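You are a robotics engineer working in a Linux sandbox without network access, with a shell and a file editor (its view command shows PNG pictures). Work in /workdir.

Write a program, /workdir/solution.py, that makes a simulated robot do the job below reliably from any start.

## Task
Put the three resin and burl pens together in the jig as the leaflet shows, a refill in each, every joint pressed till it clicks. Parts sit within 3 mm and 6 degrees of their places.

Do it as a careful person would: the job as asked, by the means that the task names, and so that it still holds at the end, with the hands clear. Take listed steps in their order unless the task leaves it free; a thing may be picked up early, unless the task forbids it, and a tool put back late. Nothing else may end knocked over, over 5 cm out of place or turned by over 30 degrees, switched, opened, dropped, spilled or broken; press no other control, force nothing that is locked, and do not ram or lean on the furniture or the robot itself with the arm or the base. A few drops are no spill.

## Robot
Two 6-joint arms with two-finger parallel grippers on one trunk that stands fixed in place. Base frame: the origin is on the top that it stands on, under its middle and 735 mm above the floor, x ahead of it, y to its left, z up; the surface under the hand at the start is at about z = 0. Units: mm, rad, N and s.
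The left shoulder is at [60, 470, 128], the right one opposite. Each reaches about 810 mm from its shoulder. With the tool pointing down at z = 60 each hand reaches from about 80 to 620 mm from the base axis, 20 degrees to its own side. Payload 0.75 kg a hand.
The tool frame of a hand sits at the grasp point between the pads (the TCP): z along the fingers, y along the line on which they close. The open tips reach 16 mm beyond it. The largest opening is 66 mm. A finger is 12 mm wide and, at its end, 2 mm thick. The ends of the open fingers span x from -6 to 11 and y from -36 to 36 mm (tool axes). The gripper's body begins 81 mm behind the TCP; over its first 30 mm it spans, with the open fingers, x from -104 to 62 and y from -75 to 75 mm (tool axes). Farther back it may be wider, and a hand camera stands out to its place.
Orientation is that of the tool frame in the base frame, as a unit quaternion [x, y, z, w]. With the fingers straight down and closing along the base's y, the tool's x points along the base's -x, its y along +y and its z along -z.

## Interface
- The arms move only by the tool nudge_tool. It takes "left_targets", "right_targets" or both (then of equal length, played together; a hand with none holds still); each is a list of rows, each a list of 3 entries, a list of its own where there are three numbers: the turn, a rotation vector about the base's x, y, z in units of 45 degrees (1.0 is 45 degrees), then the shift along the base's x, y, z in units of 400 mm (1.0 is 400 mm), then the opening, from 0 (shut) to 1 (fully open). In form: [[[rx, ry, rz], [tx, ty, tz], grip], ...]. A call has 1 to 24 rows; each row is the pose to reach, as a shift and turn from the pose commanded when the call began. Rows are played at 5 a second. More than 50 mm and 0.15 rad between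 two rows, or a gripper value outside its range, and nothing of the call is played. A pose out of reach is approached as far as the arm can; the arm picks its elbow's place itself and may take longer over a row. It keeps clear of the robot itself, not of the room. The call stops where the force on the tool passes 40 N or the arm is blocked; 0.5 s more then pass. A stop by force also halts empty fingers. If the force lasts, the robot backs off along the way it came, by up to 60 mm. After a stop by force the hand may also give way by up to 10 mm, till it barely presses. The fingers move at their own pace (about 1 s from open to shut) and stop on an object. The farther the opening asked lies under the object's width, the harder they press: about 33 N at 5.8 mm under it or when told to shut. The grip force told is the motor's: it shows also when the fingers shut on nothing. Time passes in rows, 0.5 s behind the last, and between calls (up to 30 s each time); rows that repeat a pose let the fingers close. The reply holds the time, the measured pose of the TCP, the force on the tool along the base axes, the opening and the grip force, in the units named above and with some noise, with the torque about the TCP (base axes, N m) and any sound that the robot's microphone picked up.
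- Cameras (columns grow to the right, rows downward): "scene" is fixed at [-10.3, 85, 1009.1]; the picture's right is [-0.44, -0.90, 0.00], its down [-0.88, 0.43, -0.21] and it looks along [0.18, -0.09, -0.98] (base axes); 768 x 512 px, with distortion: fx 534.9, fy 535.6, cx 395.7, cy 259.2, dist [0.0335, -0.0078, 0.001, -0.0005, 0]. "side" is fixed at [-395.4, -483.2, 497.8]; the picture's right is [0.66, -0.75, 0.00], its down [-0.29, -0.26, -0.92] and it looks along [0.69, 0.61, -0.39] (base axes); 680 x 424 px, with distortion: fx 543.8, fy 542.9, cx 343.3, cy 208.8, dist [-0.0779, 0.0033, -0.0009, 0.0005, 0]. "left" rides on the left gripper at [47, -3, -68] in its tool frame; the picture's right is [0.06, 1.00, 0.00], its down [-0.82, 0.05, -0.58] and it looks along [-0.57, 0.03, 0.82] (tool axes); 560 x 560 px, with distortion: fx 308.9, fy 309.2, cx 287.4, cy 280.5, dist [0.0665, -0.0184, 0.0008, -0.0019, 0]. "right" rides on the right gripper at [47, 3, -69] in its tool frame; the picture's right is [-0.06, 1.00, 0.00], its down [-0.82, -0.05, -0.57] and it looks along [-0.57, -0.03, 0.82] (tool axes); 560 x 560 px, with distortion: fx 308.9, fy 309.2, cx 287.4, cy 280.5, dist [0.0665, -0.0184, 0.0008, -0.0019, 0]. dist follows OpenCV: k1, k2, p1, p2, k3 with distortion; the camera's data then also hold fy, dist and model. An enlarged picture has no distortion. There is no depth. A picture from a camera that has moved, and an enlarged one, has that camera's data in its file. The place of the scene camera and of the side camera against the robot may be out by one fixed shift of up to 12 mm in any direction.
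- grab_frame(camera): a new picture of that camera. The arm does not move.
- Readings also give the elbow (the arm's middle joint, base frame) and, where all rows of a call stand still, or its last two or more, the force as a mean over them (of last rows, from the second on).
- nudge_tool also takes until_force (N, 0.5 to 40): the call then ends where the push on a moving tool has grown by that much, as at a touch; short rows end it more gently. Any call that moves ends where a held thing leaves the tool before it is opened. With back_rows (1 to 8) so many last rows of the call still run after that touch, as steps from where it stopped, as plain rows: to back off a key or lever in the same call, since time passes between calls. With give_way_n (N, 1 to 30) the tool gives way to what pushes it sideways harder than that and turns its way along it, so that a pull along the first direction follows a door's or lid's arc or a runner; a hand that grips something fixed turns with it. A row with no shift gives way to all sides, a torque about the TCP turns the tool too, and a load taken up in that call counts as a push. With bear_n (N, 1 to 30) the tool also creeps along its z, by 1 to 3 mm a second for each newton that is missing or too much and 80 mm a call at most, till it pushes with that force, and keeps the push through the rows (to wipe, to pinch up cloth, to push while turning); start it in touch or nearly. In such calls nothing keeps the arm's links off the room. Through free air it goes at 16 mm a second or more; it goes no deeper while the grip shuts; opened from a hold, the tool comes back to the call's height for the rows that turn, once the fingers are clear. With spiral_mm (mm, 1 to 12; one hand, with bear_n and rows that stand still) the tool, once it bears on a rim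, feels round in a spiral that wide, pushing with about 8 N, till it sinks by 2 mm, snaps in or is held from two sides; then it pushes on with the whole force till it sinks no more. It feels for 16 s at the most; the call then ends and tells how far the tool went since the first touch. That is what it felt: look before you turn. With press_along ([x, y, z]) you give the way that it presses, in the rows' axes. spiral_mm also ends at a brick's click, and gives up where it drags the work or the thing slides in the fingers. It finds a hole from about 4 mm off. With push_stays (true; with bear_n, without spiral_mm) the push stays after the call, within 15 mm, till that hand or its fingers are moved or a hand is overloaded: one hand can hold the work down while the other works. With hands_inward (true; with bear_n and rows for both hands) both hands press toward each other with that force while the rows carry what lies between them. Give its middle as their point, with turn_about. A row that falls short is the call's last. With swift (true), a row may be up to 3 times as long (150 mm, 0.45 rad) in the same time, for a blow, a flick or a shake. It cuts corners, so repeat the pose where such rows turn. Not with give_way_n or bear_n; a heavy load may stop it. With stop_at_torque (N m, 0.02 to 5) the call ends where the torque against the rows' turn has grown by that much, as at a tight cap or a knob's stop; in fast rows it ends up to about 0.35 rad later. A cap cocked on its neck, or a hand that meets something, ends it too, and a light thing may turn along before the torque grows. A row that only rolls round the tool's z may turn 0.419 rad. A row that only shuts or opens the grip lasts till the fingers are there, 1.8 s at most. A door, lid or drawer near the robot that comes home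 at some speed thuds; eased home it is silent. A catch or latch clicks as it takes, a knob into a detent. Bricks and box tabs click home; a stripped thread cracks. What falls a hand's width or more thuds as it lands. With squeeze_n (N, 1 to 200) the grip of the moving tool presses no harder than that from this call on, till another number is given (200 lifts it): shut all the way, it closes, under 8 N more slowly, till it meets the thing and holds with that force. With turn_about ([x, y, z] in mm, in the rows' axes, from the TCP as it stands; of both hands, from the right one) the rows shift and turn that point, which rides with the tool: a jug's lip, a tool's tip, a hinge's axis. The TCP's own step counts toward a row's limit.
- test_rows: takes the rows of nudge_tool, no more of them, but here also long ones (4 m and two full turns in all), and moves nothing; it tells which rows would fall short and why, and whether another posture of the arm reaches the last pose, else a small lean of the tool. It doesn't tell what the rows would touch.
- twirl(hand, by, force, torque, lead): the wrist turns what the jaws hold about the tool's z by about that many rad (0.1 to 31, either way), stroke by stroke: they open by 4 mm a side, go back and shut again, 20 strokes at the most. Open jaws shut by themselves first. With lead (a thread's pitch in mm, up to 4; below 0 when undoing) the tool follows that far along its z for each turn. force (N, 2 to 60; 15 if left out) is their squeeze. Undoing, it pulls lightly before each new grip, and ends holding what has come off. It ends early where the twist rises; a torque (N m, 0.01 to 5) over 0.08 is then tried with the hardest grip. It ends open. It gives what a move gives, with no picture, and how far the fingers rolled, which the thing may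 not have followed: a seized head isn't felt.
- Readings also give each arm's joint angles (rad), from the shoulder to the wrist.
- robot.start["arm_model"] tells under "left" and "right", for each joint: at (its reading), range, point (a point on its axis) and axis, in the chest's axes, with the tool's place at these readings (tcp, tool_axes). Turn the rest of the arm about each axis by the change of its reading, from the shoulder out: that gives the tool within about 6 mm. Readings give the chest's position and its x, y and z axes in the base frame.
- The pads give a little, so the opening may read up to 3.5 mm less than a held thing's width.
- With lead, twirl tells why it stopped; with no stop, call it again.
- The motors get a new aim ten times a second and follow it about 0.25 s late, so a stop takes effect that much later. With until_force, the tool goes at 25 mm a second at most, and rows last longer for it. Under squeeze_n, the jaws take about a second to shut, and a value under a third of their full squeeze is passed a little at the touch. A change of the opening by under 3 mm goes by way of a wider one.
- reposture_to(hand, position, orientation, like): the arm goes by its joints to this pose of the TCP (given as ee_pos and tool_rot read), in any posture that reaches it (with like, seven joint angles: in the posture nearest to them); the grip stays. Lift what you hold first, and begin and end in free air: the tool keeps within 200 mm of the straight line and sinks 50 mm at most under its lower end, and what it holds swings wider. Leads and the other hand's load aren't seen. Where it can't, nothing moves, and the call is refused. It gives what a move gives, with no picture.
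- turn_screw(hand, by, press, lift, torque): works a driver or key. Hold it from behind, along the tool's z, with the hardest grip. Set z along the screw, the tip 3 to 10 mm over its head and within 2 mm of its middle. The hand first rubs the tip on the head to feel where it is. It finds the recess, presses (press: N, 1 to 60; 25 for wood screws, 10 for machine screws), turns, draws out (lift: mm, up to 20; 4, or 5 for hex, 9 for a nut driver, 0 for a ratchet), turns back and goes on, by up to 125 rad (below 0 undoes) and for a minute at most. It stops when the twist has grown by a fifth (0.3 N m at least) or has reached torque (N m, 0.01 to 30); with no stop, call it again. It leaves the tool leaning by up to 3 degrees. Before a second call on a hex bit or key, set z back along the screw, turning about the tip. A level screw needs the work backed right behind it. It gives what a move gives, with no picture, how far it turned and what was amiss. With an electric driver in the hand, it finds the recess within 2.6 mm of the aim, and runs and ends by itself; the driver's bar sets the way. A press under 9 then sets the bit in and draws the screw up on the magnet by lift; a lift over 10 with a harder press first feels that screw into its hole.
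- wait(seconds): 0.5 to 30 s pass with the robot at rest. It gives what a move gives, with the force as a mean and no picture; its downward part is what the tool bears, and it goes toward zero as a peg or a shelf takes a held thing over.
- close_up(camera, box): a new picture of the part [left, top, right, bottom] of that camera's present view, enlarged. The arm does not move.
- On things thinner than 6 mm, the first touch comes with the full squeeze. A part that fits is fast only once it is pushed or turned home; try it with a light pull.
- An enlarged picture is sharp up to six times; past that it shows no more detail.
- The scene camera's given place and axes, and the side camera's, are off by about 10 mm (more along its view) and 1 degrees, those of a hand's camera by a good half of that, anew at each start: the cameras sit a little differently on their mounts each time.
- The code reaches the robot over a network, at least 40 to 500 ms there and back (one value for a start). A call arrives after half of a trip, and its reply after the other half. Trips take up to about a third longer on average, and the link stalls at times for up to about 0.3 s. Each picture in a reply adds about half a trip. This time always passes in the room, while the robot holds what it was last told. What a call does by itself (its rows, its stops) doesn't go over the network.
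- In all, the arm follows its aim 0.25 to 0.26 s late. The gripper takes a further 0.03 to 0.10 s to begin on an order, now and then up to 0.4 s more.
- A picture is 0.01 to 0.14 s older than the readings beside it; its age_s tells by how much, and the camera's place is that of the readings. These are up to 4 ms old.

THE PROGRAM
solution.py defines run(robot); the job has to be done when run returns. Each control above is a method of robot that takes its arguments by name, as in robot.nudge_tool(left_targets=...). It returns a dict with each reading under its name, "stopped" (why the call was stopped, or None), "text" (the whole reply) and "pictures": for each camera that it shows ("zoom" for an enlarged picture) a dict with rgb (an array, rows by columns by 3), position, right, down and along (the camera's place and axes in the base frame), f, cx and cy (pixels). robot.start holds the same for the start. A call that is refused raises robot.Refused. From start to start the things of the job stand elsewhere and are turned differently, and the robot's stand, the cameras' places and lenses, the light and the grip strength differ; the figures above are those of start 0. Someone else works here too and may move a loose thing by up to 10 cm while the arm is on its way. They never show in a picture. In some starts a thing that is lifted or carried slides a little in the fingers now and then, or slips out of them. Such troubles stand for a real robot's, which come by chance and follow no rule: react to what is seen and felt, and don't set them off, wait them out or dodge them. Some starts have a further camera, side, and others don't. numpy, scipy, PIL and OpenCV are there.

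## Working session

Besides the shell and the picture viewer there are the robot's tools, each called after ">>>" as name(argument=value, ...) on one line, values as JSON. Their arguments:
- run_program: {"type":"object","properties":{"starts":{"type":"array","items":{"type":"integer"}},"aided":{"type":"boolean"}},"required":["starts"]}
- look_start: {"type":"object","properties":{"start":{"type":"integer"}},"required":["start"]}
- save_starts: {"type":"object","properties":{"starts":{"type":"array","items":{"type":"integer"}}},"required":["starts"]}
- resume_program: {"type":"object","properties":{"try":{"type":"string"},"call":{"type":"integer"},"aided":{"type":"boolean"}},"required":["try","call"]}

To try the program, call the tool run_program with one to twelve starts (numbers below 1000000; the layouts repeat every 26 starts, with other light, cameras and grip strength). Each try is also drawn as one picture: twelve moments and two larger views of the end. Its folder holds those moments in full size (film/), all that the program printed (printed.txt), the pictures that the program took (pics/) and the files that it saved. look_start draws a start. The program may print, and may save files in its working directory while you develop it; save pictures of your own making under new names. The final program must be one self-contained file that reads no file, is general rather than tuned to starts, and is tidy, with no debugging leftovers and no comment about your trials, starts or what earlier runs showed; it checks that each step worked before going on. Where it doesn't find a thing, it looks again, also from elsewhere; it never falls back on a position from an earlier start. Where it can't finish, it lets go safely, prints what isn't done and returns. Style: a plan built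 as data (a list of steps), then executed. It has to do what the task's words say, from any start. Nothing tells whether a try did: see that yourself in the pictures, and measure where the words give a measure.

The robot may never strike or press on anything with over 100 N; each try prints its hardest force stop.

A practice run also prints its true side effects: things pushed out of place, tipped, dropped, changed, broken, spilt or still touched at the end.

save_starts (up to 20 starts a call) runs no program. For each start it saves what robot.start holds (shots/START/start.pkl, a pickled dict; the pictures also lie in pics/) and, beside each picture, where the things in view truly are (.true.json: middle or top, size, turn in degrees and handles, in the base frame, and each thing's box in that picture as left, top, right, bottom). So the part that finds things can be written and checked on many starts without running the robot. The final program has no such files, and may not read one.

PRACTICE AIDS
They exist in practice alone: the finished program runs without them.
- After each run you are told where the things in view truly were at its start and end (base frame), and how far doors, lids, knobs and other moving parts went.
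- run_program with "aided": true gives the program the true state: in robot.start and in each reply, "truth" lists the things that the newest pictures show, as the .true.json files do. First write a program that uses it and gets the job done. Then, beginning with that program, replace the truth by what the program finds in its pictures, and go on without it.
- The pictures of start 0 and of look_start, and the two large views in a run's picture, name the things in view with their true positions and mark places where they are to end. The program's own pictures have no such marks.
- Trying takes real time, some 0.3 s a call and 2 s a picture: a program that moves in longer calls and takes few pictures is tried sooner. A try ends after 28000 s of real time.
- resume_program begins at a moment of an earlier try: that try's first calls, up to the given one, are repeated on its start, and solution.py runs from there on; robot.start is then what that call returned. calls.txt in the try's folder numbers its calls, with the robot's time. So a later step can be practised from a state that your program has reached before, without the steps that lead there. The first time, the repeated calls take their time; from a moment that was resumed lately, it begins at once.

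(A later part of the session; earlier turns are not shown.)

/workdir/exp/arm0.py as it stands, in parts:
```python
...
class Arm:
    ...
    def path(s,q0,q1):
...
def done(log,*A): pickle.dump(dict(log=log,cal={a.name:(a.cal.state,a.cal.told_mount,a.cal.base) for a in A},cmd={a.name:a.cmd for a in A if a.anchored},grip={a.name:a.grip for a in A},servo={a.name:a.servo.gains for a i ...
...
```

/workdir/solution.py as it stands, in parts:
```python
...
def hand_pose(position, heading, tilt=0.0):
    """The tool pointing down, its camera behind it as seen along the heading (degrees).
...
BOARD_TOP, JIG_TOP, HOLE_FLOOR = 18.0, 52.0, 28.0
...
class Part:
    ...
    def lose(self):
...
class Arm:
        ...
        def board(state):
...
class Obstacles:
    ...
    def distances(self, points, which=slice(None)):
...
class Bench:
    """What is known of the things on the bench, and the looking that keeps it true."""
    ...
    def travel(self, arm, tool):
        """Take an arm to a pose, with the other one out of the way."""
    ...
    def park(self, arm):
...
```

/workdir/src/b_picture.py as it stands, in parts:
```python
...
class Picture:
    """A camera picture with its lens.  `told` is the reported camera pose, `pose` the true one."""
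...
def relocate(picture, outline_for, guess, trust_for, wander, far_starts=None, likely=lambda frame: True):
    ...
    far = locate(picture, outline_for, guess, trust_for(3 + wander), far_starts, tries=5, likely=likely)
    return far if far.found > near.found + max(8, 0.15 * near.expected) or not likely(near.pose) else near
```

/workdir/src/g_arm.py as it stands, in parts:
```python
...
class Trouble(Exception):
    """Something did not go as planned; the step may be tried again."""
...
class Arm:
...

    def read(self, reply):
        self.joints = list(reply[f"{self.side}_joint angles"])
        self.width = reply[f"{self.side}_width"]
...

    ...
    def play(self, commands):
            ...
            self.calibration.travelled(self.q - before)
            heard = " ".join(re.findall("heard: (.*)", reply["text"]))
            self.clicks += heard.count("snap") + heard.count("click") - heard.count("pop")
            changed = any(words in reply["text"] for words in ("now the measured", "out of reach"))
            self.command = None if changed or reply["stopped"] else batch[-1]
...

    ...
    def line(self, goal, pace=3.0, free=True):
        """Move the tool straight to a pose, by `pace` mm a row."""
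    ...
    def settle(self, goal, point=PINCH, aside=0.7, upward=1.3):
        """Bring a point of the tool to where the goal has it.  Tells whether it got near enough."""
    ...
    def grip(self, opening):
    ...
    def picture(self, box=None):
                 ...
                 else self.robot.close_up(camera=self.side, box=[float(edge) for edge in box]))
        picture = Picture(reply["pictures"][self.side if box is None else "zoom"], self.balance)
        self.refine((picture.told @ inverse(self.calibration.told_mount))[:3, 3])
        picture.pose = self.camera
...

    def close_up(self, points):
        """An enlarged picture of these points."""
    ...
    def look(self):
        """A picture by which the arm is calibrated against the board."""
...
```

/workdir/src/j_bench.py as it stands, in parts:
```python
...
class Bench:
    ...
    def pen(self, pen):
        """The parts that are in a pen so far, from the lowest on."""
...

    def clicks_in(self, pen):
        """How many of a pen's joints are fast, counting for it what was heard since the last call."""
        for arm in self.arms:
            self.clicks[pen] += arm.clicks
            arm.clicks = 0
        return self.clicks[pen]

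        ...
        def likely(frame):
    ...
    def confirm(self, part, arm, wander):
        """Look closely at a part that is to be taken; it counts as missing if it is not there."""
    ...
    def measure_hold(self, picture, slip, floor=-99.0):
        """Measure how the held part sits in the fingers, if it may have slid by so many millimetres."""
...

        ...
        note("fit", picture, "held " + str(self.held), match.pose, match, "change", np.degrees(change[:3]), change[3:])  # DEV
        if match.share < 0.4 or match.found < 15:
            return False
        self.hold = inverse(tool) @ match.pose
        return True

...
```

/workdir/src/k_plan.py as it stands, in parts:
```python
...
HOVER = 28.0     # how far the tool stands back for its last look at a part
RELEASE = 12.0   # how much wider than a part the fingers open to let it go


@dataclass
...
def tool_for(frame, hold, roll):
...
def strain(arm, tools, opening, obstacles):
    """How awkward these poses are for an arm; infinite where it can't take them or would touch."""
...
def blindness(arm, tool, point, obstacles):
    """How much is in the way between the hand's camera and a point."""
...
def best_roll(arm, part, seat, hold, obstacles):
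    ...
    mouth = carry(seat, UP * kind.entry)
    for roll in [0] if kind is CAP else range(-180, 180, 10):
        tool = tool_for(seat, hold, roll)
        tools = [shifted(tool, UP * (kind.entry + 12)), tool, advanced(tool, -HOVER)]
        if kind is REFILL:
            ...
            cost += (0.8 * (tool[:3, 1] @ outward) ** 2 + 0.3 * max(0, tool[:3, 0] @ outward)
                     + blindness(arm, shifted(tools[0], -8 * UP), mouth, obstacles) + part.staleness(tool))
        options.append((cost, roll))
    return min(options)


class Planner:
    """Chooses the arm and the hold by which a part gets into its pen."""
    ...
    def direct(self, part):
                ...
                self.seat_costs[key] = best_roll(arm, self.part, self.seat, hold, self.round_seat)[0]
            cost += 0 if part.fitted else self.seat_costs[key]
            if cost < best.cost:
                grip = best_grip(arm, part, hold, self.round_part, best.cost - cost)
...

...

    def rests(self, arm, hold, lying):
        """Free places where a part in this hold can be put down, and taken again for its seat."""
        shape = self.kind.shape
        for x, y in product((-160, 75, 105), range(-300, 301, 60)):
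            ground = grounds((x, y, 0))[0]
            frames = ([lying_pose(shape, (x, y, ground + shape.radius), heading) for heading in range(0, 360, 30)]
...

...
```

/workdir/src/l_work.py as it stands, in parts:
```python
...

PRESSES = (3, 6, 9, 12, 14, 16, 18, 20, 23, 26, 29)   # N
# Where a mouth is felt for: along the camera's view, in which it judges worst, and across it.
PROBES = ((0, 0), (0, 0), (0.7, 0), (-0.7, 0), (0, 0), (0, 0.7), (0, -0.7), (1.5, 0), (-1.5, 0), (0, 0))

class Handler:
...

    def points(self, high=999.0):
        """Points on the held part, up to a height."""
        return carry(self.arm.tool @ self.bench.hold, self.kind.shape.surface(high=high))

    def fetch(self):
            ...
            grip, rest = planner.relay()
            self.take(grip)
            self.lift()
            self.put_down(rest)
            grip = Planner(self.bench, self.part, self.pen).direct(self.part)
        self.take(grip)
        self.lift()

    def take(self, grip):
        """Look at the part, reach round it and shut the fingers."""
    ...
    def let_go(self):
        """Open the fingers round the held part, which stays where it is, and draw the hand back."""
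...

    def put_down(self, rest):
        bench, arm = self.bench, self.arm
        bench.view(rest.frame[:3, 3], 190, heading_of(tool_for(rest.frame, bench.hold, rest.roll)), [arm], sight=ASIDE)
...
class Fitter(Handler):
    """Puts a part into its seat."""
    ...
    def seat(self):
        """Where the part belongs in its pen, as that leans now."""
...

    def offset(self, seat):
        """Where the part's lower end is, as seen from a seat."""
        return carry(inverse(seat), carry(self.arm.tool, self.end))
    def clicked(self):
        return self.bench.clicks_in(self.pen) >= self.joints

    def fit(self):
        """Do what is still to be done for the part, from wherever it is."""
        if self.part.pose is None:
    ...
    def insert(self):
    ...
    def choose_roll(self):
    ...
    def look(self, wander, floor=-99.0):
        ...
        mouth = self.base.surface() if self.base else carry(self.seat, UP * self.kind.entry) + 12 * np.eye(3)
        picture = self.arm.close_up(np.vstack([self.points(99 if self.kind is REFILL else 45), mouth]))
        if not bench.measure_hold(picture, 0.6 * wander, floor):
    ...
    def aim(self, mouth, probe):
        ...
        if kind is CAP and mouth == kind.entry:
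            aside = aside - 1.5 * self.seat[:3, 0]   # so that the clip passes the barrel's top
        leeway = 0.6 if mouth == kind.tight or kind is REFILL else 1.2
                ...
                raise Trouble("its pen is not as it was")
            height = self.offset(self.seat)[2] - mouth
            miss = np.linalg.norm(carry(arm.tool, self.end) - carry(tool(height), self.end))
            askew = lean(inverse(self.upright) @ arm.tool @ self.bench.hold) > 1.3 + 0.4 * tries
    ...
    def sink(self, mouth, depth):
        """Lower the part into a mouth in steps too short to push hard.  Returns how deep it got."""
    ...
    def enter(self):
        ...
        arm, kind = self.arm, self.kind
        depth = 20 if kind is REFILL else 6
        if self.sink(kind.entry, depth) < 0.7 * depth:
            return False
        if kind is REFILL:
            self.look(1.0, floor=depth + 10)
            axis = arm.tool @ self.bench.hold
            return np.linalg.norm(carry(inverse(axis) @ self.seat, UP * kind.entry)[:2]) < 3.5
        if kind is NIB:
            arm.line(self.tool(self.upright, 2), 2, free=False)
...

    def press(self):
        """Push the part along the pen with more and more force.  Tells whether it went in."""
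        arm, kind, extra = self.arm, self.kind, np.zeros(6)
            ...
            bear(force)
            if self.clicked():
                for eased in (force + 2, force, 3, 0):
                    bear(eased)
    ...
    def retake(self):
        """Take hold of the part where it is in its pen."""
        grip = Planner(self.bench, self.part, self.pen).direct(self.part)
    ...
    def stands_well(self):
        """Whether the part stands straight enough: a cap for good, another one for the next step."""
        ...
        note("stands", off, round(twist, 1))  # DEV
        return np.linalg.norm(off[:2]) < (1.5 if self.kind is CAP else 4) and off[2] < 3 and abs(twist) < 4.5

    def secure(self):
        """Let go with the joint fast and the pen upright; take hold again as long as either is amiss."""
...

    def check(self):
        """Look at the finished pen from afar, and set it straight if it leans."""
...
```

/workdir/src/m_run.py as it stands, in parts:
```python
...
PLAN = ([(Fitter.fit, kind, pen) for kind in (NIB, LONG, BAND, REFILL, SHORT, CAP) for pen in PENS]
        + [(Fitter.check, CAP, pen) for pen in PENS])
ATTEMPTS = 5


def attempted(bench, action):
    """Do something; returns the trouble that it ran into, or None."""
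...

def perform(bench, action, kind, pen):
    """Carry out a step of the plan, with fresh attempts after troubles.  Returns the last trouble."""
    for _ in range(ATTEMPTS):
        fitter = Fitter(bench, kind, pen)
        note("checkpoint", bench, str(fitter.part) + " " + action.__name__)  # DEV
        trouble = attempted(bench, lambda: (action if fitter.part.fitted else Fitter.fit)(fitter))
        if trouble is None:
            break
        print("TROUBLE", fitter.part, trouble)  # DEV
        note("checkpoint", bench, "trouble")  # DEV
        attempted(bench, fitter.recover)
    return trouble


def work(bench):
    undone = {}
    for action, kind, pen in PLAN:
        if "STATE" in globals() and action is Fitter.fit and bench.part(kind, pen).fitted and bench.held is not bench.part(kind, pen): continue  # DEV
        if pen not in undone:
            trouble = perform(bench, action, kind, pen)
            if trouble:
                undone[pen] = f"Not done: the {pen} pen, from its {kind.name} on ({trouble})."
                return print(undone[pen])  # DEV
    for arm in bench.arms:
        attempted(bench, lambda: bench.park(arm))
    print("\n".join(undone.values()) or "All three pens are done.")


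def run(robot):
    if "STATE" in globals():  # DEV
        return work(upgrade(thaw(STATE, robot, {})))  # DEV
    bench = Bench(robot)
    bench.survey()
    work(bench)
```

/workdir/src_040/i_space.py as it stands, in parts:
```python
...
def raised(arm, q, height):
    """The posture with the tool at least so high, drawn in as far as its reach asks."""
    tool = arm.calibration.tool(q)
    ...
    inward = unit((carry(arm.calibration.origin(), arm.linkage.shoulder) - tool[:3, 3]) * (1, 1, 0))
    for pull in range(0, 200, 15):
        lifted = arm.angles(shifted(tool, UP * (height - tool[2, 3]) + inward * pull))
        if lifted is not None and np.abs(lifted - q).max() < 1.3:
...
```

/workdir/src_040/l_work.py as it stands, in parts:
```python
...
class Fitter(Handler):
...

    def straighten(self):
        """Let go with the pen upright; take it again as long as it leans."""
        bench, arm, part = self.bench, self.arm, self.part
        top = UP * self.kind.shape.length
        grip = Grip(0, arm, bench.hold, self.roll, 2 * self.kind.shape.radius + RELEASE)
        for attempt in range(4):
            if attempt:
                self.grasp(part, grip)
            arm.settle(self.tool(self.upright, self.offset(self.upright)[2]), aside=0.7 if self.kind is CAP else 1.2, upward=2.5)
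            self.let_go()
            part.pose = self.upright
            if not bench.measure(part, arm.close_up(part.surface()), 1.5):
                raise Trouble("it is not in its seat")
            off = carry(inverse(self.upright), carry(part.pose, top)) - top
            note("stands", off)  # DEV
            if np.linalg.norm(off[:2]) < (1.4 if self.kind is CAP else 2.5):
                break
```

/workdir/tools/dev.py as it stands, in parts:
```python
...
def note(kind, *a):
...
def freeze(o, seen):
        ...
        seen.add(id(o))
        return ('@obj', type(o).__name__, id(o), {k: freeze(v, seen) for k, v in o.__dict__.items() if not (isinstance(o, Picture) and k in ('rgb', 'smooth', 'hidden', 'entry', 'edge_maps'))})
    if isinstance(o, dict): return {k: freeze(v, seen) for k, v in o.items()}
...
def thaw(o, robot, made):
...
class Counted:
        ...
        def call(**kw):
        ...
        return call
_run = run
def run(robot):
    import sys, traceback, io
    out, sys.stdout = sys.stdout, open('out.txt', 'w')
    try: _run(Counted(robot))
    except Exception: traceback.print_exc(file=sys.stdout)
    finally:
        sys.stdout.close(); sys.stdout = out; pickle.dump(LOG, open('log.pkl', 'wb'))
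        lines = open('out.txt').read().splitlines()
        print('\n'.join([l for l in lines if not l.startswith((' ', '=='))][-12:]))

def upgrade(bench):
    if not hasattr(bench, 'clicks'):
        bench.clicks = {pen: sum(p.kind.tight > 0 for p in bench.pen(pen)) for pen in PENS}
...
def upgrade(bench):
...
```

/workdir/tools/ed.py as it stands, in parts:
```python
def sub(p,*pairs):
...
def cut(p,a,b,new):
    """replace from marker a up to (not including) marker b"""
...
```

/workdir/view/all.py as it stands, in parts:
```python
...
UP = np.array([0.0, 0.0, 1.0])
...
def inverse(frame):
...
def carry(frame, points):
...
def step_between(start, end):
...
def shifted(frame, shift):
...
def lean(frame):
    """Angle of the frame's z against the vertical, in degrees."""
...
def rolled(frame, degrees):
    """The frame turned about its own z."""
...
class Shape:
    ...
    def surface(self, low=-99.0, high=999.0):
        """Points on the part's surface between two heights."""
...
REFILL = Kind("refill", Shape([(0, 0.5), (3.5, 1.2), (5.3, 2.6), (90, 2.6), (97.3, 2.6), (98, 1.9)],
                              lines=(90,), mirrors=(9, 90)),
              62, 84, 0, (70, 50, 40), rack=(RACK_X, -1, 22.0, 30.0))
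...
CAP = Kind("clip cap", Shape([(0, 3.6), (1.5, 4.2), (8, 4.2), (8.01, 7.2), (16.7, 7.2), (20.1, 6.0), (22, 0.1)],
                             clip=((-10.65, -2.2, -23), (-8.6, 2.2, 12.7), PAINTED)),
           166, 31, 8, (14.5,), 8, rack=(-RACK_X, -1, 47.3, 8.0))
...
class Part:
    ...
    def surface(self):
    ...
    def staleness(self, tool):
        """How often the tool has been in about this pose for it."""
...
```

```bash
cd /workdir && cat tools/lib.py | head -60; cat tools/t9.py; cat tools/mk.py; ls exp | head -50
```

```text
import glob,json,pickle,sys,os,cv2,numpy as np
sys.path.insert(0,'/workdir/tools'); from mont import mont
np.set_printoptions(precision=2,suppress=True,linewidth=200)
exec(compile(''.join(open(f).read() for f in sorted(glob.glob('/workdir/src/*.py'))),'/workdir/view/all.py','exec'))
open('/workdir/view/all.py','w').write(''.join(open(f).read() for f in sorted(glob.glob('/workdir/src/*.py'))))
NOTES=[]
def note(*a): NOTES.append(a)
def loadpic(f,balance=1.0):
    d=json.load(open(f.replace('.png','.json'))); d['rgb']=cv2.imread(f)[...,::-1].copy(); return Picture(d,balance)
def truth(s):
    return json.load(open(f'/workdir/shots/{s}/pics/000_scene.true.json'))['things']
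def dyof(s): return [t for t in truth(s) if t['name']=='gold nib'][0]['centre'][1]-160
def dots(im,px,col=(0,0,255),r=1):
    for u in np.reshape(px,(-1,2)):
        if np.all(np.abs(u)<5000): cv2.circle(im,tuple(np.round(u*16).astype(int).tolist()),int(r*16),col,-1,cv2.LINE_AA,4)
    return im
def runpics(run,calls=None):
    """[(Picture with true pose, log entry)] for the hand pictures of a run."""
    log=pickle.load(open(f'/workdir/runs/{run}/log.pkl','rb')); ents=[e for e in log if e['kind']=='pic']; out=[]
    files=[f for f in sorted(glob.glob(f'/workdir/runs/{run}/pics/*.json'),key=lambda f:int(os.path.basename(f).split('_')[0])) if 'true' not in f and not os.path.basename(f).startswith('000')]
    for e in ents:
        while files:
            f=files.pop(0); d=json.load(open(f))
            if np.linalg.norm(np.array(d['position'])-e['told'][:3,3])<.02 and ('zoom' in f)==(e['box'] is not None):
                if calls is not None and e['call'] not in calls: break
                p=loadpic(f[:-5]+'.png',e.get('balance',1.0)); p.pose=e['pose']; p.file=f[:-5]+'.png'; hide_fingers(p,e['mount'],e['width']); out.append((p,e)); break
    return out
_st=pickle.load(open('/workdir/shots/0/start.pkl','rb')); LINK={h:Linkage(_st['arm_model'][h],_st['chest position']) for h in('left','right')}
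def flat(p,P,axis=(0,0,1),z=(-5,60),w=14,s=12):
    a=unit(np.array(axis,float)); P=np.array(P,float); u=unit(np.cross(a,p.pose[:3,3]-P))
    zz,xx=np.meshgrid(np.arange(z[1],z[0],-1/s),np.arange(-w,w,1/s),indexing='ij')
    im=p.sample(p.project(P+zz[...,None]*a+xx[...,None]*u),p.rgb)[...,::-1].copy(); o=im.copy()
    for x in range(-w,w+1,2): cv2.line(o,(int((x+w)*s),0),(int((x+w)*s),im.shape[0]),(255,255,255) if x%10 else (0,0,255),1)
    for k in range(int(z[0]),int(z[1])+1):
        if k%2==0: cv2.line(o,(0,int((z[1]-k)*s)),(im.shape[1],int((z[1]-k)*s)),(255,255,255) if k%10 else (0,0,255),1)
    im=cv2.addWeighted(im,.75,o,.25,0)
    for k in range(int(z[0]),int(z[1])+1):
        if k%10==0: cv2.putText(im,str(k),(0,int((z[1]-k)*s)),0,.45,(0,0,255),1)
    return im
def side_by_side(ims,f='/workdir/view/m.png'):
    h=max(i.shape[0] for i in ims); cv2.imwrite(f,np.hstack([np.pad(i,((0,h-i.shape[0]),(0,4),(0,0))) for i in ims]))
def stack(*items):
    prof=[]
    for i,(sh,z0) in enumerate(items):
        lo=0 if i==0 else max(0,cut-z0); nxt=items[i+1] if i+1<len(items) else None
        zs=np.unique(np.r_[sh.profile[:,0]+z0]); prof.append((sh,z0)); cut=0
    zs=np.unique(np.concatenate([np.r_[sh.profile[:,0]+z0,z0-.01,z0+sh.length+.01] for sh,z0 in items])); zs=zs[(zs>=0)&(zs<=max(z0+sh.length for sh,z0 in items))]
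    return Shape(np.c_[zs,np.max([sh.radius_at(zs-z0) for sh,z0 in items],0)],(0,items[-1][0].bores[1]))
def draw(p,shape,T,im=None,col=(0,0,255)):
    im=p.rgb[...,::-1].copy() if im is None else im
    o=shape.outline(inverse(inverse(p.pose)@T)[:3,3]); return dots(im,p.project(carry(T,o.points)),col)
import sys; sys.path.insert(0,'/workdir/tools')
from lib import *
import time
def fake(tool,hold,kind):
    b=object.__new__(Bench); b.parts=[]; b.held=Part(kind,'x'); b.hold=hold
    class A: pass
    b.holder=A(); b.holder.tool=tool; return b
P={e['call']:(p,e) for p,e in runpics('042_start1',{598,600,603,613,419,421,427,431,433,350,378,384,385,414,415})}
hold=inverse(P[598][1]['tool'])@P[598][1]['fits'][0][1]
ims=[]
for c in (598,600,603):
    p,e=P[c]; b=fake(e['tool'],hold,SHORT); t=time.time(); print(b.measure_hold(p,0.6),time.time()-t,NOTES[-1][4].found,NOTES[-1][4].expected,NOTES[-1][5:]); ims.append(draw(p,SHORT.shape,e['tool']@b.hold))
for c in (419,421,427,431,433):
    p,e=P[c]; b=fake(e['tool'],hold,SHORT); b.held=None; part=Part(REFILL,'x',pose((73,-264,22)),racked=True); print(b.measure(part,p,2),NOTES[-1][4].found,NOTES[-1][4].expected,NOTES[-1][5:]); ims.append(draw(p,REFILL.shape,part.pose))
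ims=[cv2.resize(i,(400,400)) for i in ims]
cv2.imwrite('/workdir/view/m.png',np.vstack([np.hstack(ims[:4]),np.hstack(ims[4:])]))
"""mk.py [--final] [exp_file] [state.pkl]: build solution.py."""
import sys,glob,base64,re,zlib
args=sys.argv[1:]; src=''.join(open(f).read() for f in sorted(glob.glob('/workdir/src/*.py')))
if '--final' in args:
    src=''.join(l for l in src.splitlines(True) if not l.rstrip().endswith('# DEV')); src=re.sub(r'\n{4,}','\n\n\n',src)
else:
    for a in args:
        if a.endswith('.pkl'): src+='\nimport base64,zlib,pickle\nSTATE=pickle.loads(zlib.decompress(base64.b64decode(%r)))\nFIRST=%d\n'%(base64.b64encode(zlib.compress(open(a,'rb').read())).decode(),int(a[-8:-4]))
    for a in args:
        if a.endswith('.py'): src+='\n'+open(a).read()
    src+=open('/workdir/tools/dev.py').read()
    if any(a.endswith('.pkl') for a in args): src+='CALLS[0]=FIRST\n'
open('/workdir/solution.py','w').write(src)
arm0.py
base.py
body.py
c1.py
c2.py
c3.py
c4.py
e1.py
e10.py
e11.py
e12.py
e13.py
e2.py
e3.py
e4.py
e5.py
e6.py
e7.py
e8.py
e9.py
j1.py
kin.py
r1.py
r2.py
r3.py
r4.py
r5.py
r6.py
s1.py
s2.py
```

```bash
cd /workdir && python3 - <<'E'
import glob,re,collections,numpy as np
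D=collections.defaultdict(list)
for f in glob.glob('runs/044_start*/out.txt'):
    cur=None
    for l in open(f):
        m=re.match(r'== checkpoint (\d+) \w+ (.*) (fit|check) cpu',l)
        if m: cur=m[2]+m[3]
        m=re.match(r'   stands \[(.*)\] (.*)',l)
        if m: D[cur].append([*map(float,m[1].split()),float(m[2])])
for k,v in D.items():
    v=np.array(v); print(k,len(v),'lat',np.sort(np.hypot(v[:,0],v[:,1])).round(1)[-10:],'\n   z',np.sort(v[:,2]).round(1)[[0,1,2,len(v)//2,-4,-3,-2,-1]],'tw',np.sort(abs(v[:,3]))[-5:])
E
```

```text
nibfit 36 lat [0.5 0.6 0.6 0.6 0.6 0.8 0.8 0.9 0.9 0.9] 
   z [-0.6 -0.2 -0.2  0.1  0.4  0.4  0.4  0.6] tw [0. 0. 0. 0. 0.]
long barrelfit 36 lat [1.5 1.6 1.6 1.9 2.2 2.2 2.6 2.7 4.7 4.9] 
   z [-1.  -0.4 -0.4  0.3  0.7  0.9  1.   1.1] tw [0. 0. 0. 0. 0.]
bandfit 33 lat [0.7 0.8 0.8 0.8 0.9 0.9 0.9 1.  1.1 1.3] 
   z [-1.  -0.9 -0.8 -0.5 -0.3 -0.3 -0.2 -0.1] tw [0. 0. 0. 0. 0.]
short barrelfit 32 lat [0.9 0.9 0.9 0.9 1.2 1.3 1.3 2.5 4.2 5.6] 
   z [-1.  -1.  -1.  -0.4 -0.2 -0.2  0.   0.1] tw [0. 0. 0. 0. 0.]
clip capfit 35 lat [1.2 1.4 1.8 2.2 2.5 2.7 4.7 5.  5.4 5.9] 
   z [-1.3 -1.  -0.9 -0.4 -0.1 -0.1 -0.1  0. ] tw [1.9 3.  4.  5.8 7.7]
clip capcheck 27 lat [0.8 0.8 0.9 0.9 0.9 0.9 0.9 1.  1.  1.1] 
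   z [-0.9 -0.7 -0.7 -0.4 -0.2 -0.2 -0.1 -0.1] tw [1.5 1.6 2.5 2.9 3.3]
```

```bash
cd /workdir && cp -r src src_044 && python3 - <<'E'
import sys; sys.path.insert(0,'tools'); from ed import *
sub('src/b_picture.py',
'''    return far if far.found > near.found + max(8, 0.15 * near.expected) or not likely(near.pose) else near
''','''    better = far.found > near.found + 6 and far.share > near.share + 0.15
    return far if better or not likely(near.pose) else near
''')
sub('src/j_bench.py',
'''        if match.share < 0.4 or match.found < 15:
            return False
        self.hold =''','''        if match.share < 0.4 or match.found < (7 if kind is REFILL else 15):
            return False
        self.hold =''')
sub('src/g_arm.py',
'''    def read(self, reply):
''','''    def listen(self, reply):
        heard = " ".join(re.findall("heard: (.*)", reply["text"]))
        self.clicks += heard.count("snap") + heard.count("click") - heard.count("pop")

    def read(self, reply):
        self.listen(reply)
''',
'''            heard = " ".join(re.findall("heard: (.*)", reply["text"]))
            self.clicks += heard.count("snap") + heard.count("click") - heard.count("pop")
            changed''','''            changed''',
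'''        picture = Picture(reply["pictures"][self.side if box is None else "zoom"], self.balance)
''','''        self.listen(reply)
        if "heard" in reply["text"]: note("heard in picture", reply["text"])  # DEV
        picture = Picture(reply["pictures"][self.side if box is None else "zoom"], self.balance)
''')
sub('src/i_space.py',
'''    for pull in range(0, 200, 15):
''','''    for pull in sorted(range(-120, 200, 15), key=abs):
''',
'''"""The posture with the tool at least so high, drawn in as far as its reach asks."""''','''"""The posture with the tool at least so high, drawn in or out as far as its reach asks."""''')
sub('src/k_plan.py',
'''    for roll in [0] if kind is CAP else range(-180, 180, 10):
        tool = tool_for(seat, hold, roll)
''','''    for roll in sorted(range(-180, 180, 10), key=abs):
        if kind is CAP and options and min(options)[0] < math.inf:
            break   # a cap that goes in askew has to be turned afterwards
        tool = tool_for(seat, hold, roll)
''',
'''                     + blindness(arm, shifted(tools[0], -8 * UP), mouth, obstacles) + part.staleness(tool))
''','''                     + blindness(arm, shifted(tools[0], -8 * UP), mouth, obstacles) + part.staleness(tool)
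                     + (3 + abs(roll) / 30 if kind is CAP and roll else 0))
''',
'''            cost += 0 if part.fitted else self.seat_costs[key]
''','''            cost += 0 if part.fitted and self.kind is not CAP else self.seat_costs[key]
''')
sub('src/l_work.py',
'''    def points(self, high=999.0):
        """Points on the held part, up to a height."""
        return carry(self.arm.tool @ self.bench.hold, self.kind.shape.surface(high=high))
''','''    def points(self):
        """Points on the held part."""
        return carry(self.arm.tool @ self.bench.hold, self.kind.shape.surface())
''',
'''np.vstack([self.points(99 if self.kind is REFILL else 45), mouth])''','''np.vstack([self.points(), mouth])''',
'''aside = aside - 1.5 * self.seat[:3, 0] ''','''aside = aside - 1.5 * rolled(self.seat, self.roll)[:3, 0] ''',
'''        depth = 20 if kind is REFILL else 6
        if self.sink(kind.entry, depth) < 0.7 * depth:
            return False
        if kind is REFILL:
            self.look(1.0, floor=depth + 10)
            axis = arm.tool @ self.bench.hold
            return np.linalg.norm(carry(inverse(axis) @ self.seat, UP * kind.entry)[:2]) < 3.5
''','''        if self.sink(kind.entry, 6) < 4.2:
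            return False
        if kind is REFILL:
            self.look(1.0, floor=15)
            if np.linalg.norm(self.offset(self.seat)[:2]) > 3.5:
                return False
            arm.line(self.tool(self.seat if lean(self.seat) < 1 else self.upright, kind.entry - 20), 2, free=False)
''',
'''    def press(self):
        """Push the part along the pen with more and more force.  Tells whether it went in."""''',
'''    def press(self, least=0):
        """Push the part along the pen with more and more force, and with so many newtons at least.

        Tells whether it went in.
        """''',
'''            height = self.offset(self.seat)[2]
            if height < -7 or (force > 9''','''            if force == HARD:
                self.measure_hold(1.5)
            height = self.offset(self.seat)[2]
            if height < -7 or (force > 9''',
'''            if self.clicked():
                for eased in''','''            if self.clicked() and force >= least:
                for eased in''',
'''PRESSES = (3, 6, 9, 12, 14, 16, 18, 20, 23, 26, 29)   # N
''','''PRESSES = (3, 6, 9, 12, 14, 16, 18, 20, 23, 26, 29)   # N
HARD = 18   # from this force on, a part may slide in the fingers
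''',
'''    def fit(self):
''','''    def measure_hold(self, slip):
        """Measure the hold with the part in its pen."""
        self.bench.measure_hold(self.arm.close_up(self.points()), slip, self.kind.sunk)

    def fit(self):
''',
'''        return np.linalg.norm(off[:2]) < (1.5 if self.kind is CAP else 4) and off[2] < 3 and abs(twist) < 4.5
''','''        aside, proud = (2.0, 0.25) if self.kind is CAP else (4.0, 3.0)   # a joint that gapes lifts the cap
        return np.linalg.norm(off[:2]) < aside and off[2] < proud and abs(twist) < 4
''')
cut('src/l_work.py','    def secure(self):','    def check(self):','''    def straighten(self):
        """Hold the pen upright, and press again if a joint gives on the way."""
        arm = self.arm
        self.measure_hold(1.0)
        for _ in range(3):
            goal = self.tool(self.upright, self.offset(self.upright)[2])
            if np.linalg.norm(step_between(arm.tool, goal)[:3]) > math.radians(2):
                arm.line(goal, 1.5, free=False)
            arm.settle(goal, aside=0.7 if self.kind is CAP else 1.2, upward=2.5)
            if self.clicked():
                break
            self.press()

    def secure(self):
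        """Let go with the joint fast and the pen upright; take hold again as long as either is amiss."""
        bench, part = self.bench, self.part
        for attempt in range(4):
            if not bench.held:
                self.retake()
                if self.kind.tight:
                    self.press(least=6)
            self.straighten()
            self.let_go()
            part.pose = rolled(self.upright, self.roll if self.kind is CAP else 0)
            bench.confirm(part, self.arm, 1.5)
            if self.clicked() and (self.stands_well() or attempt == 3):
                return
        raise Trouble("it has not clicked")

''')
sub('src/l_work.py',
'''        self.take(grip)
        self.roll = grip.roll
''','''        self.take(grip)
        self.roll = grip.roll
        if self.kind is CAP:
            self.choose_roll()
            self.measure_hold(1.0)
''',
'''        return self.bench.clicks_in(self.pen) >= self.joints
''','''        return self.bench.clicks_in(self.pen, self.joints) == self.joints
''')
sub('src/j_bench.py',
'''    def clicks_in(self, pen):
        """How many of a pen's joints are fast, counting for it what was heard since the last call."""
        for arm in self.arms:
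            self.clicks[pen] += arm.clicks
''','''    def clicks_in(self, pen, joints):
        """How many of a pen's joints are fast, counting for it what was heard since the last call."""
        for arm in self.arms:
            self.clicks[pen] = min(joints, self.clicks[pen] + arm.clicks)
''')
E
cat tools/ed.py; cat src/d_kinematics.py | sed -n 1,140p
```

```text
def sub(p,*pairs):
    p='/workdir/'+p; s=open(p).read()
    for a,b in zip(pairs[::2],pairs[1::2]):
        assert s.count(a)>=1,(p,a)
        s=s.replace(a,b)
    open(p,'w').write(s)
def cut(p,a,b,new):
    """replace from marker a up to (not including) marker b"""
    p='/workdir/'+p; s=open(p).read(); i=s.index(a); j=s.index(b,i+1) if b else len(s)
    open(p,'w').write(s[:i]+new+s[j:])
# ------------------------------------------------------------------------------------ the arms

MOVING_JOINTS = [0, 1, 3, 4, 5, 6]


class Linkage:
    """An arm with a spherical wrist.  At zero angles it points straight up."""

    def __init__(self, model, chest):
        at, points, axes, limits = (np.array(model[key], float)[MOVING_JOINTS]
                                    for key in ("at", "point", "axis", "range"))
        undone, upright_points, upright_axes = np.eye(4), [], []
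        for angle, point, axis in zip(at, points, unit(axes)):
            upright_points.append(carry(undone, point))
            upright_axes.append(undone[:3, :3] @ axis)
            undone = undone @ pose(point) @ pose(rotation=turn(-angle * axis)) @ pose(-point)
        self.signs = np.sign(np.sum(upright_axes, axis=1))
        self.limits = np.sort(limits * self.signs[:, None], axis=1)
        self.shoulder = upright_points[1] + np.round(chest)
        self.upper = upright_points[2] - upright_points[1]
        self.fore = upright_points[4][2] - upright_points[2][2]
        self.hand = carry(undone, model["tcp"])[2] - upright_points[4][2]

    def frames(self, q):
        """The frame of each link, and last that of the tool, in the base frame."""
        offsets = (self.shoulder, (0, 0, 0), (self.upper[0], 0, self.upper[2]), (0, 0, self.fore),
                   (0, 0, 0), (0, 0, self.hand))
        frame, frames = np.eye(4), []
        for i, (angle, offset) in enumerate(zip(q, offsets)):
            c, s = math.cos(angle), math.sin(angle)
            about_z = i in (0, 3, 5)
            frame = frame @ pose(offset, [[c, -s, 0], [s, c, 0], [0, 0, 1]] if about_z
                                 else [[c, 0, s], [0, 1, 0], [-s, 0, c]])
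            frames.append(frame)
        return frames

    def tool(self, q):
        return self.frames(q)[-1]

    def angles(self, tool):
        """Joint angles for a tool pose, elbow up, or None if it lies too far."""
        wrist = tool[:3, 3] - self.hand * tool[:3, 2] - self.shoulder
        upper, bend = math.hypot(self.upper[0], self.upper[2]), math.atan2(self.upper[0], self.upper[2])
        span = np.linalg.norm(wrist)
        cosine = (span ** 2 - upper ** 2 - self.fore ** 2) / (2 * upper * self.fore)
        if abs(cosine) > 0.9995:
            return None
        elbow = math.acos(cosine)
        swing = math.atan2(wrist[1], wrist[0])
        lift = (math.atan2(math.hypot(wrist[0], wrist[1]), wrist[2]) - bend
                - math.atan2(self.fore * math.sin(elbow), upper + self.fore * cosine))
        rest = turn([0, -(lift + elbow + bend), 0]) @ turn([0, 0, -swing]) @ tool[:3, :3]
        return np.array([swing, lift, elbow + bend, math.atan2(rest[1, 2], rest[0, 2]),
                         math.acos(np.clip(rest[2, 2], -1, 1)), math.atan2(rest[2, 1], -rest[2, 0])])

    def slopes(self, q, point):
        """How a point of the tool moves with each joint, in mm per rad."""
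        frames = self.frames(q)
        place = carry(frames[-1], point)
        return np.column_stack([np.cross(frame[:3, 2 if i in (0, 3, 5) else 1], place - frame[:3, 3])
                                for i, frame in enumerate(frames)])

    def slack(self, q):
        """How far (rad) the angles stay from the joints' ends and from stretched postures."""
        if q is None:
            return -1.0
        stretched = q[2] - math.atan2(self.upper[0], self.upper[2]) - 0.15
        return min((q - self.limits[:, 0]).min(), (self.limits[:, 1] - q).min(), stretched,
                   q[4] - 0.25)

    def leverage(self, q):
        """Gravity's moment about each joint, in units of the hand's weight times a metre."""
        frames = self.frames(q)
        elbow, wrist, tip = (frames[i][:3, 3] for i in (2, 3, 5))
        masses = ((0.6 * elbow + 0.4 * self.shoulder, 0.9, 1), ((elbow + wrist) / 2, 0.8, 2),
                  ((wrist + tip) / 2, 1.0, 5))
        moments = np.zeros(6)
        for i, frame in enumerate(frames):
            axis = frame[:3, 2 if i in (0, 3, 5) else 1]
            for place, weight, last_joint in masses:
                if i <= last_joint:
                    arm = place - frame[:3, 3]
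                    moments[i] += weight * (arm[0] * axis[1] - arm[1] * axis[0]) / 1000
        return moments


class Calibration:
    """Kalman estimate of where an arm's tool and camera truly are, given its motor angles."""

    JOINTS, SAG, MOUNT, BASE = slice(0, 6), slice(6, 12), slice(12, 18), slice(18, 24)
    SIGMA = np.r_[[0.04] * 6, [0.015] * 6, [0.012] * 3, 5, 5, 10, 0.002, 0.002, 0.02, 20.0, 20.0, 2.0]
    STEPS = SIGMA * 1e-3

    def __init__(self, linkage, base, mount):
        self.linkage, self.base, self.told_mount = linkage, base, mount
        self.state = np.zeros(24)
        self.covariance = np.diag(self.SIGMA ** 2)

    def mount(self, state=None):
        return stepped(self.told_mount, (self.state if state is None else state)[self.MOUNT])

    def origin(self, state=None):
        return stepped(self.base, (self.state if state is None else state)[self.BASE])

    def errors(self, q, state):
        return state[self.JOINTS] + state[self.SAG] * self.linkage.leverage(q)

    def tool(self, q, state=None):
        state = self.state if state is None else state
        return self.origin(state) @ self.linkage.tool(q + self.errors(q, state))

    def camera(self, q, state=None):
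        return self.tool(q, state) @ self.mount(state)

    def angles(self, tool):
        """The motor angles that truly put the tool there, or None."""
        q = self.linkage.angles(inverse(self.origin()) @ tool)
        return None if q is None else q - self.errors(q, self.state)

    def travelled(self, angles):
        """Let the estimate age as the joints turn."""
        self.covariance[self.JOINTS, self.JOINTS] += np.diag(2e-8 + 3e-6 * np.abs(angles))

    def predict(self, model):
        """A pose that depends on the state, its slopes, and the information matrix of it."""
        now = model(self.state)
        slopes = np.column_stack([step_between(now, model(self.state + step))
                                  for step in np.diag(self.STEPS)]) / self.STEPS
        floor = np.linalg.inv(spread(0.05, 0.1))
        return now, slopes, np.linalg.inv(slopes @ self.covariance @ slopes.T + floor)

    def correct(self, model, match):
        """Take in a match that began from `predict(model)`."""
        now, slopes, trust = self.predict(model)
        gain = self.covariance @ slopes.T @ trust
        self.state = self.state + gain @ step_between(now, match.pose)
        narrowed = np.linalg.inv(trust) - np.linalg.inv(trust + match.information)
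        self.covariance = self.covariance - gain @ narrowed @ gain.T
```

```bash
cd /workdir && python3 - <<'E'
import sys; sys.path.insert(0,'tools'); from ed import *
cut('src/l_work.py','    def straighten(self):','    def secure(self):','''    def straighten(self):
        """Hold the pen upright, and press again if a joint gives on the way."""
        self.measure_hold(1.0)
        for _ in range(3):
            self.arm.settle(self.in_place(), aside=0.7 if self.kind is CAP else 1.2, upward=2.5)
            if self.clicked():
                break
            self.press()

''')
sub('src/l_work.py',
'''    def offset(self, seat):
''','''    def in_place(self):
        """The tool's pose that holds the pen upright, with the part as deep in as it is."""
        return self.tool(self.upright, self.offset(self.upright)[2])

    def offset(self, seat):
''',
'''            self.choose_roll()
            self.measure_hold(1.0)
''','''            self.measure_hold(1.0)
            self.choose_roll()
        if np.linalg.norm(step_between(self.arm.tool, self.in_place())[:3]) > math.radians(4):
            self.arm.line(self.in_place(), 1.5, free=False)
''',
'''        """Take hold of the part where it is in its pen."""''','''        """Take hold of the part where it is in its pen, and turn it the right way."""''',
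'''    def put_down(self, rest):
''','''    def set_aside(self):
        """Lower the held part to a free spot, as flat as the hand can, and let it go there."""
        bench, arm = self.bench, self.arm
        tool = Planner(bench, self.part, self.pen).spare_place(arm, bench.hold)
        bench.travel(arm, shifted(tool, UP * 20))
        arm.line(tool, 2, free=False)
        self.let_go()
        self.part.lose()

    def put_down(self, rest):
        """Put the held part down on a rest, from which it can be taken in another hold."""
''')
sub('src/k_plan.py',
'''    def rests(self, arm, hold, lying):
        """Free places where a part in this hold can be put down, and taken again for its seat."""
        shape = self.kind.shape
        for x, y in product((-160, 75, 105), range(-300, 301, 60)):
''','''    def spare_place(self, arm, hold):
        """The tool's pose that brings a part in this hold down on a free spot of the board."""
        options, surface = [], self.kind.shape.surface()
        for (x, y), heading, tilt in product(SPARE_PLACES, range(-90, 91, 30), (-30, -15, 0, 15, 30, 45)):
            tool = hand_pose((0, 0, 0), heading, tilt)
            points = carry(tool @ hold, surface)
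            shift = (x, y, BOARD_TOP + 2) - np.r_[points.mean(0)[:2], points[:, 2].min()]
            if np.sort(self.round_part.distances(points + shift).min(1))[1] > 15:
                cost = strain(arm, [shifted(tool, shift)], 2 * self.kind.shape.radius + RELEASE, self.round_part)
                options.append((cost + 3 * abs((tool @ hold)[2, 2]), shifted(tool, shift)))
        cost, tool = min(options, key=lambda option: option[0], default=(math.inf, None))
        if cost == math.inf:
            raise Trouble("there is no place to put it down")
        return tool

    def rests(self, arm, hold, lying):
        """Free places where a part in this hold can be put down, and taken again for its seat."""
        shape = self.kind.shape
        for x, y in product((-160, 75, 105), range(-300, 301, 60)):
''',
'''RELEASE = 12.0   # how much wider than a part the fingers open to let it go
''','''RELEASE = 12.0   # how much wider than a part the fingers open to let it go
SPARE_PLACES = [(x, y) for x in (65, 100) for y in (-80, 0, 80)] + [(x, y) for x in (-35, 35) for y in (-150, 150)]
''')
cut('src/m_run.py','def perform(','def run(','''def perform(bench, action, kind, pen):
    """Carry out a step of the plan, with fresh attempts after troubles.  Returns the last trouble."""
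    for attempt in range(1, ATTEMPTS + 1):
        fitter = Fitter(bench, kind, pen)
        note("checkpoint", bench, str(fitter.part) + " " + action.__name__)  # DEV
        trouble = attempted(lambda: (action if fitter.part.fitted else Fitter.fit)(fitter), bench.robot)
        if trouble is None:
            break
        print("TROUBLE", fitter.part, trouble)  # DEV
        note("checkpoint", bench, "trouble")  # DEV
        attempted(fitter.recover, bench.robot)
        if bench.held and attempt % 3 == 0:
            attempted(fitter.set_aside, bench.robot)
    return trouble


def work(bench):
    """Go through the plan; a pen whose step fails is left as it is.  Returns what is not done."""
    undone = {}
    for action, kind, pen in PLAN:
        if "STATE" in globals() and action is Fitter.fit and bench.part(kind, pen).fitted and bench.held is not bench.part(kind, pen): continue  # DEV
        if pen not in undone:
            trouble = "a hand is full" if bench.held not in (None, bench.part(kind, pen)) else perform(bench, action, kind, pen)
            if trouble:
                undone[pen] = f"the {pen} pen, from its {kind.name} on ({trouble})"
                return list(undone.values())  # DEV
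    return list(undone.values())


''')
cut('src/m_run.py','def attempted(','def perform(','''def attempted(action, robot):
    """Do something; returns the trouble that it ran into, or None."""
    try:
        action()
    except (Trouble, robot.Refused) as trouble:
        return trouble
    return None


''')
cut('src/m_run.py','def run(',None,'''def run(robot):
    bench = Bench(robot) if "STATE" not in globals() else upgrade(thaw(STATE, robot, {}))  # DEV
    trouble = attempted(bench.survey, robot) if "STATE" not in globals() else None  # DEV
    if False:  # DEV
     bench = Bench(robot)
     trouble = attempted(bench.survey, robot)
    undone = [f"all three pens ({trouble})"] if trouble else work(bench)
    for arm in bench.arms:
        attempted(lambda: bench.park(arm), robot)
    print("Not done: " + "; ".join(undone) + "." if undone else "All three pens are done.")
''')
sub('src/m_run.py','''    bench = Bench(robot) if "STATE" not in globals() else upgrade(thaw(STATE, robot, {}))  # DEV
    trouble = attempted(bench.survey, robot) if "STATE" not in globals() else None  # DEV
    if False:  # DEV
     bench = Bench(robot)
     trouble = attempted(bench.survey, robot)
''','''    bench = Bench(robot)
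    if "STATE" in globals(): bench = upgrade(thaw(STATE, robot, {})); bench.survey = lambda: None  # DEV
    trouble = attempted(bench.survey, robot)
''','ATTEMPTS = 5','ATTEMPTS = 6')
sub('tools/dev.py',"for k, v in o.__dict__.items() if not (","for k, v in o.__dict__.items() if k != 'survey' and not (")
E
cat src/m_run.py; python3 tools/mk.py runs/044_start16/state_0773.pkl; python3 -c "import ast;ast.parse(open('/workdir/solution.py').read())"
```

```text
# ------------------------------------------------------------------------------------ the plan

# The leaflet's steps, each for all three pens, and then a last look at each pen.
PLAN = ([(Fitter.fit, kind, pen) for kind in (NIB, LONG, BAND, REFILL, SHORT, CAP) for pen in PENS]
        + [(Fitter.check, CAP, pen) for pen in PENS])
ATTEMPTS = 6


def attempted(action, robot):
    """Do something; returns the trouble that it ran into, or None."""
    try:
        action()
    except (Trouble, robot.Refused) as trouble:
        return trouble
    return None


def perform(bench, action, kind, pen):
    """Carry out a step of the plan, with fresh attempts after troubles.  Returns the last trouble."""
    for attempt in range(1, ATTEMPTS + 1):
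        fitter = Fitter(bench, kind, pen)
        note("checkpoint", bench, str(fitter.part) + " " + action.__name__)  # DEV
        trouble = attempted(lambda: (action if fitter.part.fitted else Fitter.fit)(fitter), bench.robot)
        if trouble is None:
            break
        print("TROUBLE", fitter.part, trouble)  # DEV
        note("checkpoint", bench, "trouble")  # DEV
        attempted(fitter.recover, bench.robot)
        if bench.held and attempt % 3 == 0:
            attempted(fitter.set_aside, bench.robot)
    return trouble


def work(bench):
    """Go through the plan; a pen whose step fails is left as it is.  Returns what is not done."""
    undone = {}
    for action, kind, pen in PLAN:
        if "STATE" in globals() and action is Fitter.fit and bench.part(kind, pen).fitted and bench.held is not bench.part(kind, pen): continue  # DEV
        if pen not in undone:
            trouble = "a hand is full" if bench.held not in (None, bench.part(kind, pen)) else perform(bench, action, kind, pen)
            if trouble:
                undone[pen] = f"the {pen} pen, from its {kind.name} on ({trouble})"
                return list(undone.values())  # DEV
    return list(undone.values())


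def run(robot):
    bench = Bench(robot)
    if "STATE" in globals(): bench = upgrade(thaw(STATE, robot, {})); bench.survey = lambda: None  # DEV
    trouble = attempted(bench.survey, robot)
    undone = [f"all three pens ({trouble})"] if trouble else work(bench)
    for arm in bench.arms:
        attempted(lambda: bench.park(arm), robot)
    print("Not done: " + "; ".join(undone) + "." if undone else "All three pens are done.")
```

>>> resume_program(try="044_start16", call=773)

```text
start 16: the program ran to its end; ended at 1437 s after 0 calls; force stops 0; side effects: pn cap teal is still touched; picture: runs/045_start16/film.png
truly, at the start (base frame, mm): gold nib middle [217.0, 185.0, 41.0], turned -90.0 degrees; ink refill middle [362.0, -136.0, 71.0], turned -90.0 degrees; silver nib middle [217.0, 237.0, 41.0], turned -90.0 degrees; ink refill middle [364.0, -188.0, 71.0], turned -90.0 degrees; black nib middle [217.0, 289.0, 41.0], turned -90.0 degrees; ink refill middle [364.0, -239.0, 71.0], turned -90.0 degrees; long teal barrel middle [402.0, 165.0, 47.0], turned 113.0 degrees; gold band middle [363.0, 289.0, 38.0], turned -90.0 degrees; short teal barrel middle [200.0, 49.0, 39.0], turned -1.0 degrees; gold clip cap middle [215.0, -187.0, 46.0], turned -90.0 degrees; long red barrel middle [150.0, 18.0, 7.0], turned -101.0 degrees; silver band middle [363.0, 185.0, 38.0], turned -90.0 degrees; short red barrel middle [149.0, -272.0, 21.0], turned 94.0 degrees; silver clip cap middle [215.0, -239.0, 46.0], turned -90.0 degrees; long purple barrel middle [185.0, 272.0, 47.0], turned -154.0 degrees; black band middle [363.0, 237.0, 38.0], turned -90.0 degrees
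truly, at the end (base frame, mm): gold nib middle [271.0, 87.0, 49.0], turned -86.0 degrees; ink refill middle [271.0, 87.0, 111.0], turned -19.0 degrees; silver nib middle [271.0, 25.0, 49.0], turned -101.0 degrees; ink refill middle [271.0, 25.0, 111.0], turned -82.0 degrees; black nib middle [271.0, -37.0, 49.0], turned -170.0 degrees; ink refill middle [271.0, -37.0, 111.0], turned -82.0 degrees; long teal barrel middle [271.0, 87.0, 91.0], turned 101.0 degrees; gold band middle [271.0, 87.0, 129.0], turned -124.0 degrees; short teal barrel middle [271.0, 87.0, 152.0], turned 95.0 degrees; gold clip cap middle [215.0, -186.0, 88.0], turned -89.0 degrees; long red barrel middle [271.0, 25.0, 91.0], turned 168.0 degrees; silver band middle [271.0, 25.0, 129.0], turned -104.0 degrees; short red barrel middle [271.0, 25.0, 152.0], turned 93.0 degrees; silver clip cap middle [215.0, -239.0, 46.0], turned -90.0 degrees; long purple barrel middle [271.0, -37.0, 91.0], turned -156.0 degrees; black band middle [271.0, -37.0, 129.0], turned -110.0 degrees
Traceback (most recent call last):
KeyError: 'left'
```

```bash
cd /workdir && python3 - <<'E'
import sys; sys.path.insert(0,'tools'); from ed import *
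sub('src/m_run.py','''    if "STATE" in globals(): bench = upgrade(thaw(STATE, robot, {})); bench.survey = lambda: None  # DEV
''','')
sub('tools/dev.py','''_run = run
''','''_run = run
if 'STATE' in globals():
    def _run(robot):
        global Bench
        bench = upgrade(thaw(STATE, robot, {})); bench.survey = lambda: None
        if 'prepare' in globals(): prepare(bench)
        made = Bench
        def once(robot):
            globals()['Bench'] = made; return bench
        Bench = once
        _plain(robot)
_plain = run
''')
E
python3 tools/mk.py runs/044_start16/state_0773.pkl
```

```text
(no output)
```

>>> resume_program(try="044_start16", call=773)

```text
start 16: the program ran to its end; ended at 1898 s after 264 calls; force stops 0; side effects: none; picture: runs/046_start16/film.png
truly, at the start (base frame, mm): gold nib middle [217.0, 185.0, 41.0], turned -90.0 degrees; ink refill middle [362.0, -136.0, 71.0], turned -90.0 degrees; silver nib middle [217.0, 237.0, 41.0], turned -90.0 degrees; ink refill middle [364.0, -188.0, 71.0], turned -90.0 degrees; black nib middle [217.0, 289.0, 41.0], turned -90.0 degrees; ink refill middle [364.0, -239.0, 71.0], turned -90.0 degrees; long teal barrel middle [402.0, 165.0, 47.0], turned 113.0 degrees; gold band middle [363.0, 289.0, 38.0], turned -90.0 degrees; short teal barrel middle [200.0, 49.0, 39.0], turned -1.0 degrees; gold clip cap middle [215.0, -187.0, 46.0], turned -90.0 degrees; long red barrel middle [150.0, 18.0, 7.0], turned -101.0 degrees; silver band middle [363.0, 185.0, 38.0], turned -90.0 degrees; short red barrel middle [149.0, -272.0, 21.0], turned 94.0 degrees; silver clip cap middle [215.0, -239.0, 46.0], turned -90.0 degrees; long purple barrel middle [185.0, 272.0, 47.0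], turned -154.0 degrees; black band middle [363.0, 237.0, 38.0], turned -90.0 degrees
truly, at the end (base frame, mm): gold nib middle [271.0, 87.0, 49.0], turned -85.0 degrees; silver nib middle [271.0, 25.0, 49.0], turned -100.0 degrees; black nib middle [271.0, -37.0, 49.0], turned -171.0 degrees; long teal barrel middle [271.0, 87.0, 91.0], turned 102.0 degrees; gold band middle [271.0, 87.0, 129.0], turned -123.0 degrees; short teal barrel middle [271.0, 87.0, 152.0], turned 96.0 degrees; gold clip cap middle [269.0, 87.0, 164.0], turned -89.0 degrees; long red barrel middle [271.0, 25.0, 91.0], turned 170.0 degrees; silver band middle [271.0, 25.0, 129.0], turned -103.0 degrees; short red barrel middle [271.0, 25.0, 152.0], turned 95.0 degrees; silver clip cap middle [269.0, 25.0, 164.0], turned -89.0 degrees; long purple barrel middle [270.0, -37.0, 91.0], turned -157.0 degrees; black band middle [270.0, -38.0, 129.0], turned -111.0 degrees; short purple barrel middle [270.0, -38.0, 152.0], turned 67.0 degrees; black clip cap middle [268.0, -38.0, 164.0], turned -90.0 degrees; blue work t-shirt middle [329.0, 551.0, 50.0], its own corners (two of the hem, then the upper outer ends) [[286.0, 453.0, 6.0], [305.0, 485.0, 5.0], [369.0, 455.0, 34.0], [354.0, 455.0, 8.0]], the middle of its top edge [351.0, 610.0, 83.0], 12% lying open
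All three pens are done.
```

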